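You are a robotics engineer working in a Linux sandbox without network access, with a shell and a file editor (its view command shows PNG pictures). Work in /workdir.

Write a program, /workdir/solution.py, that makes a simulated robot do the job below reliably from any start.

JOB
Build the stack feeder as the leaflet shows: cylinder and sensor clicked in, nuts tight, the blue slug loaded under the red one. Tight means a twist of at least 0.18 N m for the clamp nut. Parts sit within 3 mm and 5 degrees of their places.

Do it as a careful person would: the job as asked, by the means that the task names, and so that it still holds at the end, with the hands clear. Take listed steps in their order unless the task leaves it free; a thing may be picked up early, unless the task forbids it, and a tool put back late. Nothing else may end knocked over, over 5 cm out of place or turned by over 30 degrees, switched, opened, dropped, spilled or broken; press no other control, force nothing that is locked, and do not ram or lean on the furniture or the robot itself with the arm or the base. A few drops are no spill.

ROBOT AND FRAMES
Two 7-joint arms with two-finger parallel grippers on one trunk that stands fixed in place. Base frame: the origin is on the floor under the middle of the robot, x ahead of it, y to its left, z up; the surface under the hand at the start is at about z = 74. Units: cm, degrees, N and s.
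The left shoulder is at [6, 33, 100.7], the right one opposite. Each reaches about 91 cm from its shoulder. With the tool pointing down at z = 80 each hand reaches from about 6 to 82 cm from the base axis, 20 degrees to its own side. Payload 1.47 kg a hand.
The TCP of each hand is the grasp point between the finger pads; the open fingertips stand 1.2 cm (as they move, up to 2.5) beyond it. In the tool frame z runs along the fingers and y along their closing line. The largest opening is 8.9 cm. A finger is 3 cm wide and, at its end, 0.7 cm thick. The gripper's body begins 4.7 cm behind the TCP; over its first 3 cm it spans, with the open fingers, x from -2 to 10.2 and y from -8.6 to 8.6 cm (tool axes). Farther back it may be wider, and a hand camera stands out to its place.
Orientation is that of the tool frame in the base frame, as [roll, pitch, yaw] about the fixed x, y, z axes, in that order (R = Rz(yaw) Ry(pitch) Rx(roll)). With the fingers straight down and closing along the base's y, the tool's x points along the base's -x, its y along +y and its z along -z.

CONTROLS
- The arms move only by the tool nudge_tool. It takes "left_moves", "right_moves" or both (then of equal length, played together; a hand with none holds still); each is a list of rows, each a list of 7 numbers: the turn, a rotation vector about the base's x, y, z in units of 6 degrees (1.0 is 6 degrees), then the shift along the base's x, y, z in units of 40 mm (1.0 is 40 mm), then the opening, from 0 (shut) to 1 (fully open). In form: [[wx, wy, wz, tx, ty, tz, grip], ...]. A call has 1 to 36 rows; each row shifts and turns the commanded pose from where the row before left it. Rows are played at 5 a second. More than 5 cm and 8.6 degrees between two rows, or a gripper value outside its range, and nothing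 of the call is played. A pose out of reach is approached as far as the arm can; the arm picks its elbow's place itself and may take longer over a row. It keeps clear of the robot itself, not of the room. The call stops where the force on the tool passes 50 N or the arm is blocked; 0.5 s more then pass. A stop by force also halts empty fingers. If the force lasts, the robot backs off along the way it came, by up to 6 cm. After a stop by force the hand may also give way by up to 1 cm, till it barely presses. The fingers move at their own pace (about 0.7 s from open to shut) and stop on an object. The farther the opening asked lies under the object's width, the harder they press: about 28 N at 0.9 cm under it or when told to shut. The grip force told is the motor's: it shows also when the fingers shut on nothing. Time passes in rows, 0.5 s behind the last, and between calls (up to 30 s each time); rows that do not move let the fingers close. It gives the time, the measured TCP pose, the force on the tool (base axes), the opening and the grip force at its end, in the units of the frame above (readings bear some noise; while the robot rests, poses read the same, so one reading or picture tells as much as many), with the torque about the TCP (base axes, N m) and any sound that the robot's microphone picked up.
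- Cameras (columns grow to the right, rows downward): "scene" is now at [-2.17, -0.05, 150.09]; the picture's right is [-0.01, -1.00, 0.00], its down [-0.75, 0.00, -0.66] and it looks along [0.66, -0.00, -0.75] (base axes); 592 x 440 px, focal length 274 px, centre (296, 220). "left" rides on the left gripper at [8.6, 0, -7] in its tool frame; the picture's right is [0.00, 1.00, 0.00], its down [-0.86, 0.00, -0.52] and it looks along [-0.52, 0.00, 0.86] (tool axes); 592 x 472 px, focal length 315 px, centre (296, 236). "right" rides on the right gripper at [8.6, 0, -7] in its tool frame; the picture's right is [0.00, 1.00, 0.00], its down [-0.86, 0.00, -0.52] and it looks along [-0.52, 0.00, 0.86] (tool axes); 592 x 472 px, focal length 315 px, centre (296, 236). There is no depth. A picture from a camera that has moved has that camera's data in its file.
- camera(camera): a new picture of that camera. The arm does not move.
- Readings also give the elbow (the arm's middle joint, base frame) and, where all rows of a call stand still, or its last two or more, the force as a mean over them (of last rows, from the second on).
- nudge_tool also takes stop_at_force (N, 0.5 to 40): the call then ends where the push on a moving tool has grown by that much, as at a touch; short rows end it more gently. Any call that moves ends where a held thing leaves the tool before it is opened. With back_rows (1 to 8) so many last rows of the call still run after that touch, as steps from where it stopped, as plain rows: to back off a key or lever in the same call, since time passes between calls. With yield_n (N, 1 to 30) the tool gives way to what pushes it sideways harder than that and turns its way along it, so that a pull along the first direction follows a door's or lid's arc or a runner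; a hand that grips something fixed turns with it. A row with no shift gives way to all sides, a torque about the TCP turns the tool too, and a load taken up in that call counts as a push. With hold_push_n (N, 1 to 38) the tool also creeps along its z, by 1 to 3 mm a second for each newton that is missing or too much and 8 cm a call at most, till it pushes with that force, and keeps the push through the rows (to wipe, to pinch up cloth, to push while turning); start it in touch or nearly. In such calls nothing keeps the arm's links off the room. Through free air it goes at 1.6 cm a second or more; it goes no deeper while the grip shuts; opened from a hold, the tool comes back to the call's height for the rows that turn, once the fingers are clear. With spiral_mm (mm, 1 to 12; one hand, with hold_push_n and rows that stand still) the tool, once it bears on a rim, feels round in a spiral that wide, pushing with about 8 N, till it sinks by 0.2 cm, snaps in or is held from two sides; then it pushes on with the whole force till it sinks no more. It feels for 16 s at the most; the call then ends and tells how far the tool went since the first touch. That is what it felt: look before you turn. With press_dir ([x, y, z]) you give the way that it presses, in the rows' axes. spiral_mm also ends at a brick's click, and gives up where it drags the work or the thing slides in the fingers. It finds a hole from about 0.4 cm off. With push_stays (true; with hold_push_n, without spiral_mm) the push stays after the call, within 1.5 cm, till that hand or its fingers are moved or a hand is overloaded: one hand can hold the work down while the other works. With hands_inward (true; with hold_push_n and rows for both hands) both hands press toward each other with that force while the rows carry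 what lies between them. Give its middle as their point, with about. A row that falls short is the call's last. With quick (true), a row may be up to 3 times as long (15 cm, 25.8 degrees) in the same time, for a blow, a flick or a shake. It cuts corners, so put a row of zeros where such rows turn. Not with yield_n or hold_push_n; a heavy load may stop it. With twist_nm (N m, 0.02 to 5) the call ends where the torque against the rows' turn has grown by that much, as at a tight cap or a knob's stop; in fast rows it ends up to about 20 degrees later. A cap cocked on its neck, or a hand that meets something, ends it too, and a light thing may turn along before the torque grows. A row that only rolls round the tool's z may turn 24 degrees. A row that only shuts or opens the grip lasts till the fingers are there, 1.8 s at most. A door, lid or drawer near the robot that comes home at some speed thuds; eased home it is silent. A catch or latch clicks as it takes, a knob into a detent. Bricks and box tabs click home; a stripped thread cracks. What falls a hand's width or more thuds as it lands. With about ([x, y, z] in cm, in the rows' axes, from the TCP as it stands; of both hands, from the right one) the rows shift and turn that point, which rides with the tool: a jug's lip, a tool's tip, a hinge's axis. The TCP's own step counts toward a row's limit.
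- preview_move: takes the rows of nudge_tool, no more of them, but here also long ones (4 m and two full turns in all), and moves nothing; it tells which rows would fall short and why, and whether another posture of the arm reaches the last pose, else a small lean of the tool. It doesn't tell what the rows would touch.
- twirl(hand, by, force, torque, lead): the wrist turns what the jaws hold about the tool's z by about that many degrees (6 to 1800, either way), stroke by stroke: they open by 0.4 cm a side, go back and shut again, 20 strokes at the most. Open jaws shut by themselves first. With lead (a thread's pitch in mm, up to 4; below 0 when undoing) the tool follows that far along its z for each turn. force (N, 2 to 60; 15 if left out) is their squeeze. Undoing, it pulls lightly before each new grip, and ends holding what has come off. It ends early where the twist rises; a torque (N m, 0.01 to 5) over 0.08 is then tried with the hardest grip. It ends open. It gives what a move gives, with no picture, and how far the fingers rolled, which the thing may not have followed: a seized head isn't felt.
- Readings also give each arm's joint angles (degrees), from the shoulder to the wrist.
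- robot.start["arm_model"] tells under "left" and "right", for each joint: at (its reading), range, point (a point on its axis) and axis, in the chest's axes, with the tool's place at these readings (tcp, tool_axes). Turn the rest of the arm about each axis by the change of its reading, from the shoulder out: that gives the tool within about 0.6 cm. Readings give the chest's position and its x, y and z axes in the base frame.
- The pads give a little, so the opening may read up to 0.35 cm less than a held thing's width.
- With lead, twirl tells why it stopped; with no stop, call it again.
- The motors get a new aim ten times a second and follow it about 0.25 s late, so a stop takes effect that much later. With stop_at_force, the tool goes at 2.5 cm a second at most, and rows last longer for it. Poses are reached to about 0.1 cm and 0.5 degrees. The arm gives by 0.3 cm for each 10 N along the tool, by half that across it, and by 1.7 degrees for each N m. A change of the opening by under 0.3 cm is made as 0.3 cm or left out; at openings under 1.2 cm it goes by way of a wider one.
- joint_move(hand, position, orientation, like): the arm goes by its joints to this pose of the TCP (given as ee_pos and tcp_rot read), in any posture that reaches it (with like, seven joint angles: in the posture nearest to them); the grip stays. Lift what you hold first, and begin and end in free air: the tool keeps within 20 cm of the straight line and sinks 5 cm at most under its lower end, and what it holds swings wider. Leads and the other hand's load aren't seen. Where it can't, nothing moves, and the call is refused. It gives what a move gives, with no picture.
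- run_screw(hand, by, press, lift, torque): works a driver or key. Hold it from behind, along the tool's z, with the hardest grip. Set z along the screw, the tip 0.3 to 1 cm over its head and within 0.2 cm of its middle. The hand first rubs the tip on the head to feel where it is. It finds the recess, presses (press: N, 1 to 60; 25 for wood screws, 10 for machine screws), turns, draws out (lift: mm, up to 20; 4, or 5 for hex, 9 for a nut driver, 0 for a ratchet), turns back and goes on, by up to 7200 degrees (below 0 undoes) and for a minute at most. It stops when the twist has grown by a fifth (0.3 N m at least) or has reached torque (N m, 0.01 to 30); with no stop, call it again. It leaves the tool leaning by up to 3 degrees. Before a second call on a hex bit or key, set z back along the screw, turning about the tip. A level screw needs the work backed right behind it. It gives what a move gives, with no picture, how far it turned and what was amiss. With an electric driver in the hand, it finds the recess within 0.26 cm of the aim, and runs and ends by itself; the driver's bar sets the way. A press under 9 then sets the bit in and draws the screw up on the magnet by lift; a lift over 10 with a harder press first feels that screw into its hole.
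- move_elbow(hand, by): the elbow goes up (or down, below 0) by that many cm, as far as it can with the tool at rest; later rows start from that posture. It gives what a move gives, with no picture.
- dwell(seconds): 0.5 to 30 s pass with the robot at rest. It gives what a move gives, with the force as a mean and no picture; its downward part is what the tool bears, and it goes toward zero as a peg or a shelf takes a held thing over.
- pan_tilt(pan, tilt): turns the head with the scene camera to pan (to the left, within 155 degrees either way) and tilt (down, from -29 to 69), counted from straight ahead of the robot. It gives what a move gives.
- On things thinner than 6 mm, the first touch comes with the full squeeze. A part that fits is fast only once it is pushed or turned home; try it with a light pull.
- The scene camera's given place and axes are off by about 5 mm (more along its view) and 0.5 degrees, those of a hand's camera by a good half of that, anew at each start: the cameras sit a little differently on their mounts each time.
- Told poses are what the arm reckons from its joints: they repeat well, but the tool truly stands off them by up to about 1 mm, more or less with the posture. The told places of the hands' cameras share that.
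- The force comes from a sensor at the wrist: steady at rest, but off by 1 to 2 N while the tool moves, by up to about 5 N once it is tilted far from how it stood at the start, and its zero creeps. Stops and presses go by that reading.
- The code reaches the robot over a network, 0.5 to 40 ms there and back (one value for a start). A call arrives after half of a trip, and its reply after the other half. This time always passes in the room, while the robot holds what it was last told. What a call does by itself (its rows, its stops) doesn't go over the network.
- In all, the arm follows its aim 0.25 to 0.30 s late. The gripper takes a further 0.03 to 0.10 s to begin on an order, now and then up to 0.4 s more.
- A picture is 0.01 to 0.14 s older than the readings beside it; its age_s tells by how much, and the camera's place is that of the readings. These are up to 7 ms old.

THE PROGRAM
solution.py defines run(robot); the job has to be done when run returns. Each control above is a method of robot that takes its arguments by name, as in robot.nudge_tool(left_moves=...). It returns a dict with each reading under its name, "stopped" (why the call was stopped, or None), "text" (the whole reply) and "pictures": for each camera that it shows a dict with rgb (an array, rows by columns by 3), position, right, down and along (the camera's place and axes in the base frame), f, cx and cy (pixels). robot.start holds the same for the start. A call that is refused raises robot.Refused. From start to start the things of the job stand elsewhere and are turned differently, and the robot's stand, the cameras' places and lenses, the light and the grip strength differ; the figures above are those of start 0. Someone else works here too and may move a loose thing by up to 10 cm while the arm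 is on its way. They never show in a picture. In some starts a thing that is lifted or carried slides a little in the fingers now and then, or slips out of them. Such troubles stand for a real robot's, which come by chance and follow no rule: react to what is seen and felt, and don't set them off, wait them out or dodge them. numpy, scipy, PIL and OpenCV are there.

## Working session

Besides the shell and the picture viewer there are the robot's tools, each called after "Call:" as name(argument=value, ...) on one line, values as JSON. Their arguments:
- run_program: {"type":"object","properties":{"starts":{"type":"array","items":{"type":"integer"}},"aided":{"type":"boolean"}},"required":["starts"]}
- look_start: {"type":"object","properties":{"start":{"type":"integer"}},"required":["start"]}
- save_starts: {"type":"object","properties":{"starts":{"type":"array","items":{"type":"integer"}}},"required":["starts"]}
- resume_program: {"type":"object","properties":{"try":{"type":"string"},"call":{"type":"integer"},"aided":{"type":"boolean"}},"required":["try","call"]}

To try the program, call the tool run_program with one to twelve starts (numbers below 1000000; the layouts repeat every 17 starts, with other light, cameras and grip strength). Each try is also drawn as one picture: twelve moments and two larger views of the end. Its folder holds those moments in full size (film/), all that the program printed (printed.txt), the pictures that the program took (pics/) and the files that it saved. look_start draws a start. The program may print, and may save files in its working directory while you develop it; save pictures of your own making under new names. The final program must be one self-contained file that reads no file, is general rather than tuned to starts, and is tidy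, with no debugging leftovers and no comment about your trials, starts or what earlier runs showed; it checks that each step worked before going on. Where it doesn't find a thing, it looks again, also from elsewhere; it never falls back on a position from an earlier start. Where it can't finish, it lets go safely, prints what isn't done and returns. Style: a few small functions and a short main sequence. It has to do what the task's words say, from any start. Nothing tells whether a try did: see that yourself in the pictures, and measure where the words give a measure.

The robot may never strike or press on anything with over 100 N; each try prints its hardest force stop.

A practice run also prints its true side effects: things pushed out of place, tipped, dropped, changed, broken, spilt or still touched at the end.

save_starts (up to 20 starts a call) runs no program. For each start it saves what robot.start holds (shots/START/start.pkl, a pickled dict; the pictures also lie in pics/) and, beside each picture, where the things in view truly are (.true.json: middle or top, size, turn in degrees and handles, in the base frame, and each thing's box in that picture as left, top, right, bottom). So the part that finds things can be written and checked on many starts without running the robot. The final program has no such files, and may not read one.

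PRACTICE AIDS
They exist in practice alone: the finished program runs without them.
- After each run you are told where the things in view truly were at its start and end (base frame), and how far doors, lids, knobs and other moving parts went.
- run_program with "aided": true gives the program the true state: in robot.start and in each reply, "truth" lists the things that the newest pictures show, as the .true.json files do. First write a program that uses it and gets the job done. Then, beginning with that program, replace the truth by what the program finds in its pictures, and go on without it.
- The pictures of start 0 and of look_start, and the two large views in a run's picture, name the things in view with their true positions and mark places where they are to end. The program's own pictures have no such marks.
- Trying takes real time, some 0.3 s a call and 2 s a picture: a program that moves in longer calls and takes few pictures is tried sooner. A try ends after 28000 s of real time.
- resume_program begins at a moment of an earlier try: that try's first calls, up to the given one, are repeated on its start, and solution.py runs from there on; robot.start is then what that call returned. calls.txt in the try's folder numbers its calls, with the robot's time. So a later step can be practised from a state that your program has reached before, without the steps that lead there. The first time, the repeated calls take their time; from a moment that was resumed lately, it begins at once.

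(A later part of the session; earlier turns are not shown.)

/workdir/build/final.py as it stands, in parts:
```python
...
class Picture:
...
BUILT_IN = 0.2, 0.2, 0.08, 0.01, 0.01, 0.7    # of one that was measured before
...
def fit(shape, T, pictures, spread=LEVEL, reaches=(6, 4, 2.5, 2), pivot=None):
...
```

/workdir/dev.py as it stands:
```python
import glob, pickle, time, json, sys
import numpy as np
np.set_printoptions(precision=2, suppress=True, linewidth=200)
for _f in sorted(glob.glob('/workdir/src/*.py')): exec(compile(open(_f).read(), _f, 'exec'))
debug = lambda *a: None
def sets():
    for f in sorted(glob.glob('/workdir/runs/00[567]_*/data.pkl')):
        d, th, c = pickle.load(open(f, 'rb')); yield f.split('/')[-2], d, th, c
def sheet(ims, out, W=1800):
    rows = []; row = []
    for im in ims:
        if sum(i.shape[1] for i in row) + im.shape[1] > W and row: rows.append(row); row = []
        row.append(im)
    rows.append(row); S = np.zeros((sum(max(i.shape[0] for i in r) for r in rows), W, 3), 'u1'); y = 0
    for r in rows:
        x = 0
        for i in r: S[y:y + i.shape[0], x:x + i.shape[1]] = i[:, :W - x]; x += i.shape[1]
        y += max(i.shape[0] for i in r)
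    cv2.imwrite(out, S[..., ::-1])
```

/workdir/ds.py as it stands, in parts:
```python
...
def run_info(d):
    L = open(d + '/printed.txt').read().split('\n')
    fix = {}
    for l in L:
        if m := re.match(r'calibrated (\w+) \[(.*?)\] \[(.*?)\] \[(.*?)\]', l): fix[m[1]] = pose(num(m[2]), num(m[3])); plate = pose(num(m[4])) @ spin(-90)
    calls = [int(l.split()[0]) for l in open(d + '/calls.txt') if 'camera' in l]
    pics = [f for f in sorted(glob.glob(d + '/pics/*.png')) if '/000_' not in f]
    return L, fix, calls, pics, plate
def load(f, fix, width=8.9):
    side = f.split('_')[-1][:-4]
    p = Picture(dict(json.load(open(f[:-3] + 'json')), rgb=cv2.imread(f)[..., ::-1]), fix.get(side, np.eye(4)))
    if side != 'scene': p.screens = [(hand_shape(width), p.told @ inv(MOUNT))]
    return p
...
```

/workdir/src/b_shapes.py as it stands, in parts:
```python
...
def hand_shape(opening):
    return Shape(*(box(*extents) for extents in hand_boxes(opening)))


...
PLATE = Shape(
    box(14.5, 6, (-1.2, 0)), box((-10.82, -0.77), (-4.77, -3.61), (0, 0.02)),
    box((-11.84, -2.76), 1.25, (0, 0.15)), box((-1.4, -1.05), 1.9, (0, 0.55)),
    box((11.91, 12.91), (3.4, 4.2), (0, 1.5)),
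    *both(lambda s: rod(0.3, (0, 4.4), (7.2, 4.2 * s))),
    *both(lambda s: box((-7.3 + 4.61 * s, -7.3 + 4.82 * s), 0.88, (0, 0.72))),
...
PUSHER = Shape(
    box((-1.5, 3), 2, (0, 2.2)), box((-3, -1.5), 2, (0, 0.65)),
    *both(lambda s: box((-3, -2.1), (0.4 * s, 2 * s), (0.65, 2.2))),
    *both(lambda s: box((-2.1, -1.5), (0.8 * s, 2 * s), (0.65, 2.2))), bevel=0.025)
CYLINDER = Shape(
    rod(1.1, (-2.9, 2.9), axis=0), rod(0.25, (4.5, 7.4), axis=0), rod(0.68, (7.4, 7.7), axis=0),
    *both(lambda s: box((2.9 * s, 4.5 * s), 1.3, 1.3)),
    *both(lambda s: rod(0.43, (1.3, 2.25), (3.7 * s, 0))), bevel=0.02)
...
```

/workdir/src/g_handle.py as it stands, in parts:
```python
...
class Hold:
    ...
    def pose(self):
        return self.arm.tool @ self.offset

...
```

```bash
cd /workdir && cp build/final_v1.py solution.py; python sum.py 047 | cut -c1-170 | grep -v Setback; grep -A12 Traceback runs/047*/printed.txt | head -30
```

```text
runs/047_start100 plans 7
  cylinder TROUBLE it does not click in [130]
  cylinder  sits [ 0.17 -0.16 0.11] [-0.1 -1.6 1.7] 0.5 [0.66 0.84]
  cylinder TROUBLE it does not click in [143]
  cylinder  sits [-0.09 -0.09 0.18] [-1. -0.9 1.2] 0.47 [0.75 0.85]
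  cylinder recognised cylinder [59.66 10.96 76.63] [57.14 11.2 75.3 ] [ 69. -69. -69.] 0.39 [0.32 0.94]
  cylinder recognised cylinder [59.66 10.96 76.63] [57.14 12.1 75.3 ] [ 69. -69. -69.] 0.36 [0.25 0.9 ]
  cylinder TROUBLE it does not click in [188]
  cylinder  sits [-0.06 -0.04 0.15] [ 0.2 -0.8 1.4] 0.52 [0.83 0.74]
  cylinder  sits [ 0.19 -0.13 0.01] [ 0.8 -1.9 2. ] 0.49 [0.66 0.85]
  cylinder TROUBLE it does not click in [208]
  cylinder  sits [-0.08 -0.05 0.17] [ 0.3 -0.8 1.4] 0.51 [0.75 0.8 ]
  cylinder recognised cylinder [59.67 10.82 77. ] [57.18 11.19 75.3 ] [ 69. -70. -70.] 0.38 [0.29 0.92]
  cylinder recognised cylinder [59.67 10.82 77. ] [57.19 11.18 75.3 ] [ 69. -70. -70.] 0.39 [0.29 0.92]
  cylinder  pressed [0.06 0.07 0.48]
  cylinder  in hand [ 0.02 -0. 0.02] [ 0. -1.1 -0. ] 0.53 truth [-0.08 -0.01 0.24] tilt 5/1
  cylinder  pressed [0.07 0.07 0.27]
  cylinder  in hand [ 0.04 -0.03 -0.08] [ 0. -0.9 -0. ] 0.49 truth [-0.04 0.01 0.24] tilt 4/1
  cylinder  in hand [-0. 0. -0.1] [-0.2 -1.1 -0. ] 0.55 truth [-0.06 -0.02 0.16] tilt 4/1
  cylinder  pressed [0.1 0.07 0.28]
  cylinder  in hand [-0.01 -0. -0.09] [ 0.6 -0.8 -0. ] 0.51 truth [-0.03 0.02 0.26] tilt 11/7
  cylinder TROUBLE it does not go in [292]
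  cylinder  sits [-0.08 -0.08 0.13] [-1.2 -0.3 1.1] 0.48 [0.87 0.71]
  cylinder  sits [ 0.17 -0.3 0.01] [ 1.1 -1.9 1.9] 0.51 [0.65 0.86]
  cylinder recognised cylinder [59.6 10.56 77.86] [57.13 11.2 75.3 ] [ 69. -69. -69.] 0.4 [0.26 0.92]
  cylinder recognised cylinder [59.6 10.56 77.86] [57.16 11.23 75.3 ] [ 70. -68. -68.] 0.38 [0.22 0.87]
  cylinder TROUBLE it does not click in [346]
  cylinder  sits [-0.09 -0.13 0.14] [-3.1 -0.7 1. ] 0.45 [0.85 0.73]
  cylinder recognised cylinder [59.7 10.75 76.89] [57.15 11.25 75.3 ] [ 70. -69. -69.] 0.39 [0.2 0.9]
  cylinder recognised cylinder [59.7 10.75 76.89] [57.14 11.19 75.3 ] [ 69. -69. -69.] 0.39 [0.25 0.92]
  cylinder  pressed [0.05 0.12 0.37]
  cylinder  in hand [-0.02 -0.03 -0.11] [-0.2 -1. 0. ] 0.47 truth [-0.09 0.05 0.21] tilt 4/1
  cylinder  pressed [0.04 0.1 0.38]
  cylinder  in hand [-0.03 -0.03 -0.02] [-0.1 -0.6 -0. ] 0.47 truth [-0.07 0.02 0.3 ] tilt 5/1
  cylinder  in hand [-0.02 0.03 -0.01] [-0.4 -0.7 -0. ] 0.46 truth [-0.03 0.05 0.26] tilt 4/1
  cylinder TROUBLE it does not click in [426]
  cylinder Traceback (most recent call last):
runs/047_start105 plans 21
  cylinder TROUBLE it does not click in [134]
  cylinder  sits [-0.07 0.1 0.53] [-2.4 -2.8 0.5] 0.51 [0.7 0.71]
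  cylinder recognised cylinder [64.22 0.98 77.23] [61.96 1.18 75.3 ] [ 69. -69. -69.] 0.46 [0.29 0.92]
  cylinder recognised cylinder [64.22 0.98 77.23] [61.96 1.23 75.3 ] [ 69. -69. -69.] 0.44 [0.28 0.92]
  cylinder recognised cylinder [64.22 0.98 77.23] [64.28 2.66 77.49] [-77. 72. -66.] 0.57 [0.71 0.72]
  cylinder  before grasp [ 0.01 -0.01 -0. ] [-0. 0. -0.3] 0.47 truth [-0.6 -0.06 0.51] tilt 24/97
  cylinder  in hand [-0.03 -0.05 0.02] [3.2 0.2 0.1] 0.39 truth [ 0.43 -0.54 0.34] tilt 31/87
  cylinder  set down [ 0.03 -0. 0.59]
  cylinder  pressed [ 0.01 -0.05 0.49]
  cylinder  in hand [0.02 0.06 0.05] [-4.7 0.5 0.1] 0.44 truth [0.16 0.08 0.35] tilt 7/5
  cylinder  in hand [-0.03 -0.02 -0.02] [-0.7 0.1 0.1] 0.45 truth [0.1 0.09 0.31] tilt 5/1
  cylinder  in hand [-0.01 0.04 0.01] [-0.1 0.6 0.1] 0.45 truth [0.19 0.05 0.32] tilt 5/0
  cylinder  pressed [-0.06 0.15 0.36]
  cylinder  in hand [-0.04 -0.01 0.02] [-0.4 -0. -0.1] 0.4 SLID [-0. -0.04 -0.47] [-2.1 0.5 -0.1] 0.49 truth [ 0.17 0.15 -0.13] tilt 5/2
  cylinder  in hand [-0. -0.01 0.01] [-0.2 0.6 -0. ] 0.46 truth [ 0.17 0.08 -0.11] tilt 5/1
  cylinder  pressed [-0.04 0.23 0.74]
  cylinder  in hand [-0.04 -0.16 -0.06] [-1.6 0.7 0. ] 0.47 truth [ 0.06 0.14 -0.03] tilt 6/1
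  cylinder  set down [ 0.08 -0.06 0.59]
  cylinder TROUBLE it does not go in [236]
  cylinder  sits [-0.24 0.12 0.1 ] [-0.6 2.4 1.2] 0.34 [0.03 0.25]
  cylinder  pressed [-0.18 0.38 0.45]
  cylinder  pressed [-0.24 0.03 0.18]
  cylinder TROUBLE it does not click in [293]
  cylinder  sits [-0.01 0.09 -0.12] [-3.8 0.7 0.6] 0.46 [0.61 0.83]
  cylinder recognised cylinder [64.14 0.83 77.27] [61.98 1.17 75.3 ] [ 70. -69. -69.] 0.46 [0.2 0.88]
  cylinder recognised cylinder [64.14 0.83 77.27] [61.99 1.17 75.3 ] [ 70. -69. -69.] 0.45 [0.19 0.87]
  cylinder recognised cylinder [64.14 0.83 77.27] [64.25 2.48 77.43] [ -2. -2. -90.] 0.57 [0.74 0.74]
  cylinder  before grasp [0.04 0.06 0. ] [-0. 0. 0.3] 0.48 truth [-0.21 -0.07 0.01] tilt 25/3
  cylinder  in hand [ 0.06 -0.02 -0.05] [-2.2 0.1 -0.1] 0.34 truth [-0.25 0.06 -0.09] tilt 25/2
  cylinder  in hand [ 0.03 0. -0.03] [-0. 0. -0.] 0.35 truth [-0.19 0.03 -0.08] tilt 27/0
  cylinder  pressed [-0.08 0.02 0.54]
  cylinder  in hand [ 0.02 0.02 -0.05] [ 1. 0. -0.] 0.35 truth [-0.16 0.07 -0.17] tilt 28/1
  cylinder  in hand [ 0.01 0.01 -0.05] [-0.4 -0.2 0. ] 0.37 truth [-0.18 0.01 -0.21] tilt 27/0
  cylinder  pressed [-0.26 -0.09 0.55]
  cylinder  in hand [-0.03 -0.01 0.03] [-0.9 -0.1 -0. ] 0.39 truth [-0.23 0.03 -0.01] tilt 26/1
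  cylinder  in hand [-0.02 0. 0.02] [-0.1 -0. 0. ] 0.37 truth [-0.17 -0.01 -0.07] tilt 27/0
  cylinder  pressed [-0.24 -0.03 0.47]
  cylinder  in hand [ 0. -0. 0.02] [-0.5 -0.1 -0.1] 0.35 truth [-0.17 0.07 0.05] tilt 27/3
  cylinder TROUBLE it does not go in [370]
  cylinder  sits [-0.01 0.11 -0.07] [-3.3 0.5 0.5] 0.49 [0.84 0.59]
  cylinder  sits [-0.07 0.07 0.58] [-2.2 -2.3 0.5] 0.52 [0.72 0.74]
  cylinder recognised cylinder [64.24 0.94 77.97] [61.95 1.17 75.3 ] [ 69. -69. -69.] 0.46 [0.25 0.9 ]
  cylinder recognised cylinder [64.24 0.94 77.97] [61.95 1.18 75.3 ] [ 69. -69. -69.] 0.46 [0.26 0.9 ]
  cylinder recognised cylinder [64.24 0.94 77.97] [64.25 2.57 77.42] [ -1. -4. -90.] 0.58 [0.73 0.75]
  cylinder  before grasp [ 0.01 0.05 -0. ] [ 0. -0. 0.5] 0.51 truth [-0.15 -0.04 0.02] tilt 25/4
runs/047_start110 plans 20
  cylinder  pressed [ 0.03 -0.15 0.49]
  cylinder  in hand [-0.02 0.03 0.1 ] [ 2.1 0.6 -0. ] 0.44 truth [-0.07 0.05 0.27] tilt 5/2
  cylinder  in hand [-0.07 -0.02 0.02] [-0.3 0.5 -0. ] 0.47 truth [-0.16 -0.06 0.33] tilt 4/1
  cylinder TROUBLE it does not click in [182]
  cylinder  sits [0.14 0.04 0.2 ] [-1.3 -5. 1.9] 0.58 [0.8 0.59]
  cylinder recognised cylinder [64.58 5.94 77.16] [62.1 6.15 75.3 ] [ 70. -69. -69.] 0.44 [0.46 0.94]
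  cylinder recognised cylinder [64.58 5.94 77.16] [62.11 6.15 75.3 ] [ 70. -69. -69.] 0.43 [0.45 0.94]
  cylinder  pressed [ 0.07 -0.21 0.21]
  cylinder TROUBLE it does not click in [227]
  cylinder  sits [-0.07 0.13 -0.01] [-1.8 1.4 0.6] 0.52 [0.71 0.81]
  cylinder recognised cylinder [64.67 5.73 77.39] [62.08 6.16 75.3 ] [ 70. -69. -69.] 0.45 [0.45 0.93]
  cylinder recognised cylinder [64.67 5.73 77.39] [62.08 6.18 75.3 ] [ 70. -69. -69.] 0.45 [0.45 0.94]
  cylinder  pressed [-0.15 0.32 0.38]
  cylinder  in hand [-0.03 0.02 -0.12] [-5.5 -0.9 0. ] 0.62 SLID [ 0.02 0.02 -0.28] [-6.4 -0.7 -0. ] 0.73 truth [-0.13 -0.01 -0.02] tilt 7/6
  cylinder  pressed [-0.05 -0.07 0.51]
  cylinder  pressed [-0.08 -0.01 0.57]
  cylinder TROUBLE stopped in row 3 (left hand): the force on the tool changed by as much as was asked
  cylinder  sits [-0.07 0.13 0.06] [-1.5 0.9 1. ] 0.52 [0.65 0.81]
  cylinder  sits [ 0.1 -0.09 0.02] [-1.8 -2.6 1.2] 0.45 [0.73 0.69]
  cylinder recognised cylinder [64.69 5.58 78.89] [62.09 6.11 75.3 ] [ 70. -69. -69.] 0.44 [0.39 0.93]
  cylinder recognised cylinder [64.69 5.58 78.89] [62.08 6.16 75.3 ] [ 70. -69. -69.] 0.44 [0.4 0.93]
  cylinder recognised cylinder [64.69 5.58 78.89] [64.41 7.08 77.48] [ 67. -69. -66.] 0.57 [0.68 0.7 ]
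  cylinder  before grasp [-0. 0.04 -0. ] [-0. -0. 0.6] 0.44 truth [ 0.2 -0.11 0.42] tilt 25/89
  cylinder  in hand [-0.04 -0.13 0.02] [ 4.8 0.3 -0. ] 0.27 truth [0.15 0.54 0.09] tilt 34/35
  cylinder TROUBLE it does not click in [387]
  cylinder  sits [ 0.15 -0.15 0.08] [-0.6 -2. 1.4] 0.55 [0.82 0.63]
  cylinder TROUBLE it does not click in [400]
  cylinder  sits [-0.1 0.13 0.04] [-1.7 1.4 0.3] 0.53 [0.64 0.81]
  cylinder recognised cylinder [64.61 5.77 76.64] [62.1 6.17 75.3 ] [ 70. -69. -69.] 0.43 [0.43 0.93]
  cylinder recognised cylinder [64.61 5.77 76.64] [62.1 6.17 75.3 ] [ 70. -69. -69.] 0.45 [0.43 0.93]
  bridge    pressed [0.01 0.03 0.05]
  tube     recognised tube [64.62 -6.93 83.67] [63.2 -2.03 76.41] [ 25. 88. -25.] 0.41 [0.06 0.01]
  tube     recognised tube [64.62 -6.93 83.67] [60.5 -5.16 76.41] [-69. 69. 69.] 0.43 [0. 0.]
  tube     recognised tube [64.62 -6.93 83.67] [59.68 -6.18 79.61] [ 7. 88. -7.] 0.45 [0.01 0. ]
  tube     recognised tube [64.62 -6.93 83.67] [ 69.2 -10.05 76.95] [-71. 69. -17.] 0.39 [0.49 0.69]
  tube     recognised tube [75.54 -8.22 74. ] [79.3 -7.96 74. ] [ -0. -0. -144.] 0.32 [0. 0.]
  tube     recognised tube [75.54 -8.22 74. ] [81.49 -6.91 76.41] [-59. 75. 59.] 0.5 [0. 0.]
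  tube     recognised tube [75.54 -8.22 74. ] [80.45 -3.38 77.43] [ 1. 1. 34.] 0.5 [0. 0.]
  tube     recognised tube [75.54 -8.22 74. ] [62.62 -8.55 79.22] [34. 6. 26.] 0.44 [0.09 0.62]
  tube     recognised tube [64.63 -6.95 78.7 ] [59.22 -6.47 76.41] [-0. 90. 0.] 0.44 [0. 0.]
  tube     recognised tube [64.63 -6.95 78.7 ] [60.52 -5.12 76.41] [-69. 69. 69.] 0.44 [0. 0.]
  tube     recognised tube [64.63 -6.95 78.7 ] [64.69 1. 78.54] [ 80. 51. -47.] 0.41 [0. 0.]
  tube     plan tube right False 4.8 pick lean [30. -1. 0.] 279.0 place lean [-30. -52. -0.] 253.0 [48.8 5.2 74. ] [ 0. 0. -30.]
  tube      in hand [ 0.13 -0.1 0.12] [-0.1 -0.1 -0.1] 0.84 truth [-0.1 -0.04 0.05] tilt 179/0
  blue slu TROUBLE the tube is not where it was [782]
runs/047_start100/printed.txt:Traceback (most recent call last):
runs/047_start100/printed.txt-  File "solution.py", line 1411, in run
runs/047_start100/printed.txt-    try: main(Spy(robot))
runs/047_start100/printed.txt-         ~~~~^^^^^^^^^^^^
runs/047_start100/printed.txt-  File "solution.py", line 1421, in main
runs/047_start100/printed.txt-    persist(name, build_in, bench, part)
runs/047_start100/printed.txt-    ~~~~~~~^^^^^^^^^^^^^^^^^^^^^^^^^^^^^
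runs/047_start100/printed.txt-  File "solution.py", line 1347, in persist
runs/047_start100/printed.txt-    if step(bench, *args, setbacks):
runs/047_start100/printed.txt-       ~~~~^^^^^^^^^^^^^^^^^^^^^^^^
runs/047_start100/printed.txt-  File "solution.py", line 1320, in build_in
runs/047_start100/printed.txt-    click_in(bench, part)
runs/047_start100/printed.txt-    ~~~~~~~~^^^^^^^^^^^^^
--
runs/047_start105/printed.txt:Traceback (most recent call last):
runs/047_start105/printed.txt-  File "solution.py", line 1411, in run
runs/047_start105/printed.txt-    try: main(Spy(robot))
runs/047_start105/printed.txt-         ~~~~^^^^^^^^^^^^
runs/047_start105/printed.txt-  File "solution.py", line 1421, in main
runs/047_start105/printed.txt-    persist(name, build_in, bench, part)
runs/047_start105/printed.txt-    ~~~~~~~^^^^^^^^^^^^^^^^^^^^^^^^^^^^^
runs/047_start105/printed.txt-  File "solution.py", line 1347, in persist
runs/047_start105/printed.txt-    if step(bench, *args, setbacks):
runs/047_start105/printed.txt-       ~~~~^^^^^^^^^^^^^^^^^^^^^^^^
runs/047_start105/printed.txt-  File "solution.py", line 1317, in build_in
runs/047_start105/printed.txt-    if not there and not move_on(bench, part, setbacks):
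runs/047_start105/printed.txt-                         ~~~~~~~^^^^^^^^^^^^^^^^^^^^^^^
--
runs/047_start110/printed.txt:Traceback (most recent call last):
runs/047_start110/printed.txt-  File "solution.py", line 1411, in run
```

```bash
cd /workdir && cat > t_need.py <<'EOF'
from ds import *
rows = []
for d in sorted(glob.glob('runs/03[58]*') + glob.glob('runs/04[027]*')):
    try: L, fix, calls, pics, plate = run_info(d)
    except Exception: continue
    out = []
    for f in sorted(glob.glob(d + '/hold_*.pkl'), key=lambda f: int(f.split('_')[-1][:-4])):
        h = pickle.load(open(f, 'rb'))
        T = h['tool'] @ h['offset']
        if h['part'] != 'cylinder' or norm((T - plate @ pose((-7.3, 0, 3.7)))[:3, 3]) > 1.5: continue
        p = Picture(h['shot'], h['fix']); base = [(hand_shape(round(h['width'], 1)), h['tool']), (CYLINDER, T)]
        P = plate @ pose((2.05, 0, 0))
        p.screens = base + [(PUSHER, P)]; a = fit(PLATE, plate, [p], BUILT_IN, pivot=pose(T[:3, 3]))
        p.screens = base + [(PLATE, plate)]; b = fit(PUSHER, a.pose @ pose((2.05, 0, 0)), [p], BUILT_IN, (10, 6, 4, 2.5, 2))
        out.append('%.2f/%.2f' % ((inv(a.pose) @ b.pose)[0, 3] - 2.05, b.support))
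    print(d[5:], *out[:6])
EOF
python t_need.py
```

```text
035_start60 0.02/0.93 -0.03/0.99 -0.07/0.92 -0.09/0.98 -0.07/0.99 -0.06/0.98
035_start61 -0.14/0.76 0.01/0.82
035_start62 -0.14/0.70 -0.12/0.68
035_start63 -0.03/0.82 -0.02/0.79
035_start64 -0.03/0.74 -0.07/0.77
035_start65 -0.12/0.82 -0.08/0.87
035_start66 0.10/0.73 0.12/0.77
035_start67 -0.14/0.63 -0.10/0.71
038_start61 -0.00/0.88 -0.10/0.72
038_start62 0.01/0.86 -0.03/0.89
038_start68 -0.01/0.92 -0.00/0.88
038_start70 -0.02/0.71 -0.01/0.74
038_start71 -0.02/0.89 -0.06/0.90
038_start72 -0.04/0.93 -0.07/0.98
038_start73 0.07/0.92 0.04/0.95 -0.03/0.90 -0.05/0.93
038_start74 0.05/0.81 0.05/0.85
038_start75 -0.08/0.74 -0.05/0.75
038_start76 -0.09/0.75 -0.04/0.75
038_start77 0.01/0.91 0.02/0.89
038_start86 -0.06/0.88 -0.05/0.91
040_start100 -0.10/0.70 -0.08/0.71
040_start101 -0.12/0.73 -0.02/0.76
040_start102 -0.02/0.98 -0.04/0.83
040_start103 -0.11/0.83 -0.10/0.85 -0.11/0.88 -0.12/0.86
040_start104 -0.07/0.82 -0.03/0.85
040_start105 -0.02/0.97 -0.01/0.95
040_start106 0.04/0.94 0.03/0.97 -0.03/0.87 -0.04/0.97
040_start107 -0.00/0.92 -0.01/0.87
040_start108 -0.14/0.79 -0.10/0.80
040_start109 -0.08/0.81 -0.05/0.85
040_start110 0.07/0.84 -0.03/0.75
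040_start111 -0.01/0.96 -0.01/0.98
042_start112 -0.08/0.82 -0.08/0.76
042_start119 0.01/0.94 -0.02/0.96
042_start120 -0.09/0.76 -0.04/0.71
047_start100 -0.12/0.49 -0.08/0.46 0.10/0.53 0.13/0.45 0.56/0.89 0.54/0.97
047_start105 0.51/0.98 0.51/0.97 0.17/0.67 -0.04/0.57 0.18/0.59 0.02/0.56
047_start110 0.16/0.64 -0.02/0.60 -0.04/0.62 0.02/0.62 -0.02/0.64 -0.00/0.59
```

```bash
cd /workdir && ls && md5sum solution.py build/final_v1.py && wc -l src/*.py build/final_v1.py && ls runs 2>/dev/null | tail -5
```

```text
build
cal.pkl
cam0.json
crop.py
dev.py
ds.py
e1.py
e2.py
e3.py
ed.py
flip.pkl
geo.py
lib0.py
lint.py
m_fing.py
m_parts.py
m_plate.py
measure.py
old_f_steps.txt
pics
pics.py
plan.txt
plan2.txt
plate.json
rect.py
runs
shots
show.sh
solution.py
src
start0
sum.py
t_119.py
t_any.py
t_any2.py
t_base.py
t_bev.py
t_c.py
t_cal.py
t_col.py
t_cost.py
t_flip.py
t_hold.py
t_hv.py
t_hv2.py
t_leaf.py
t_lean.py
t_m.py
t_need.py
t_out.py
t_plan.py
t_press.py
t_rec.py
t_roll.py
t_s2.py
t_scene.py
t_slide.py
t_win.py
t_x.py
up.py
v
x_c.py
x_collect.py
x_dev.py
x_r.py
x_t.py
x_u.py
x_v.py
8c00c40a9fa826d972e08b56a83064a7  solution.py
8c00c40a9fa826d972e08b56a83064a7  build/final_v1.py
    54 src/a_head.py
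   230 src/b_shapes.py
   205 src/c_vision.py
   167 src/d_arm.py
   159 src/e_plan.py
   255 src/f_look.py
   303 src/g_handle.py
  1326 build/final_v1.py
  2699 total
045_start119
046_start119
047_start100
047_start105
047_start110
```

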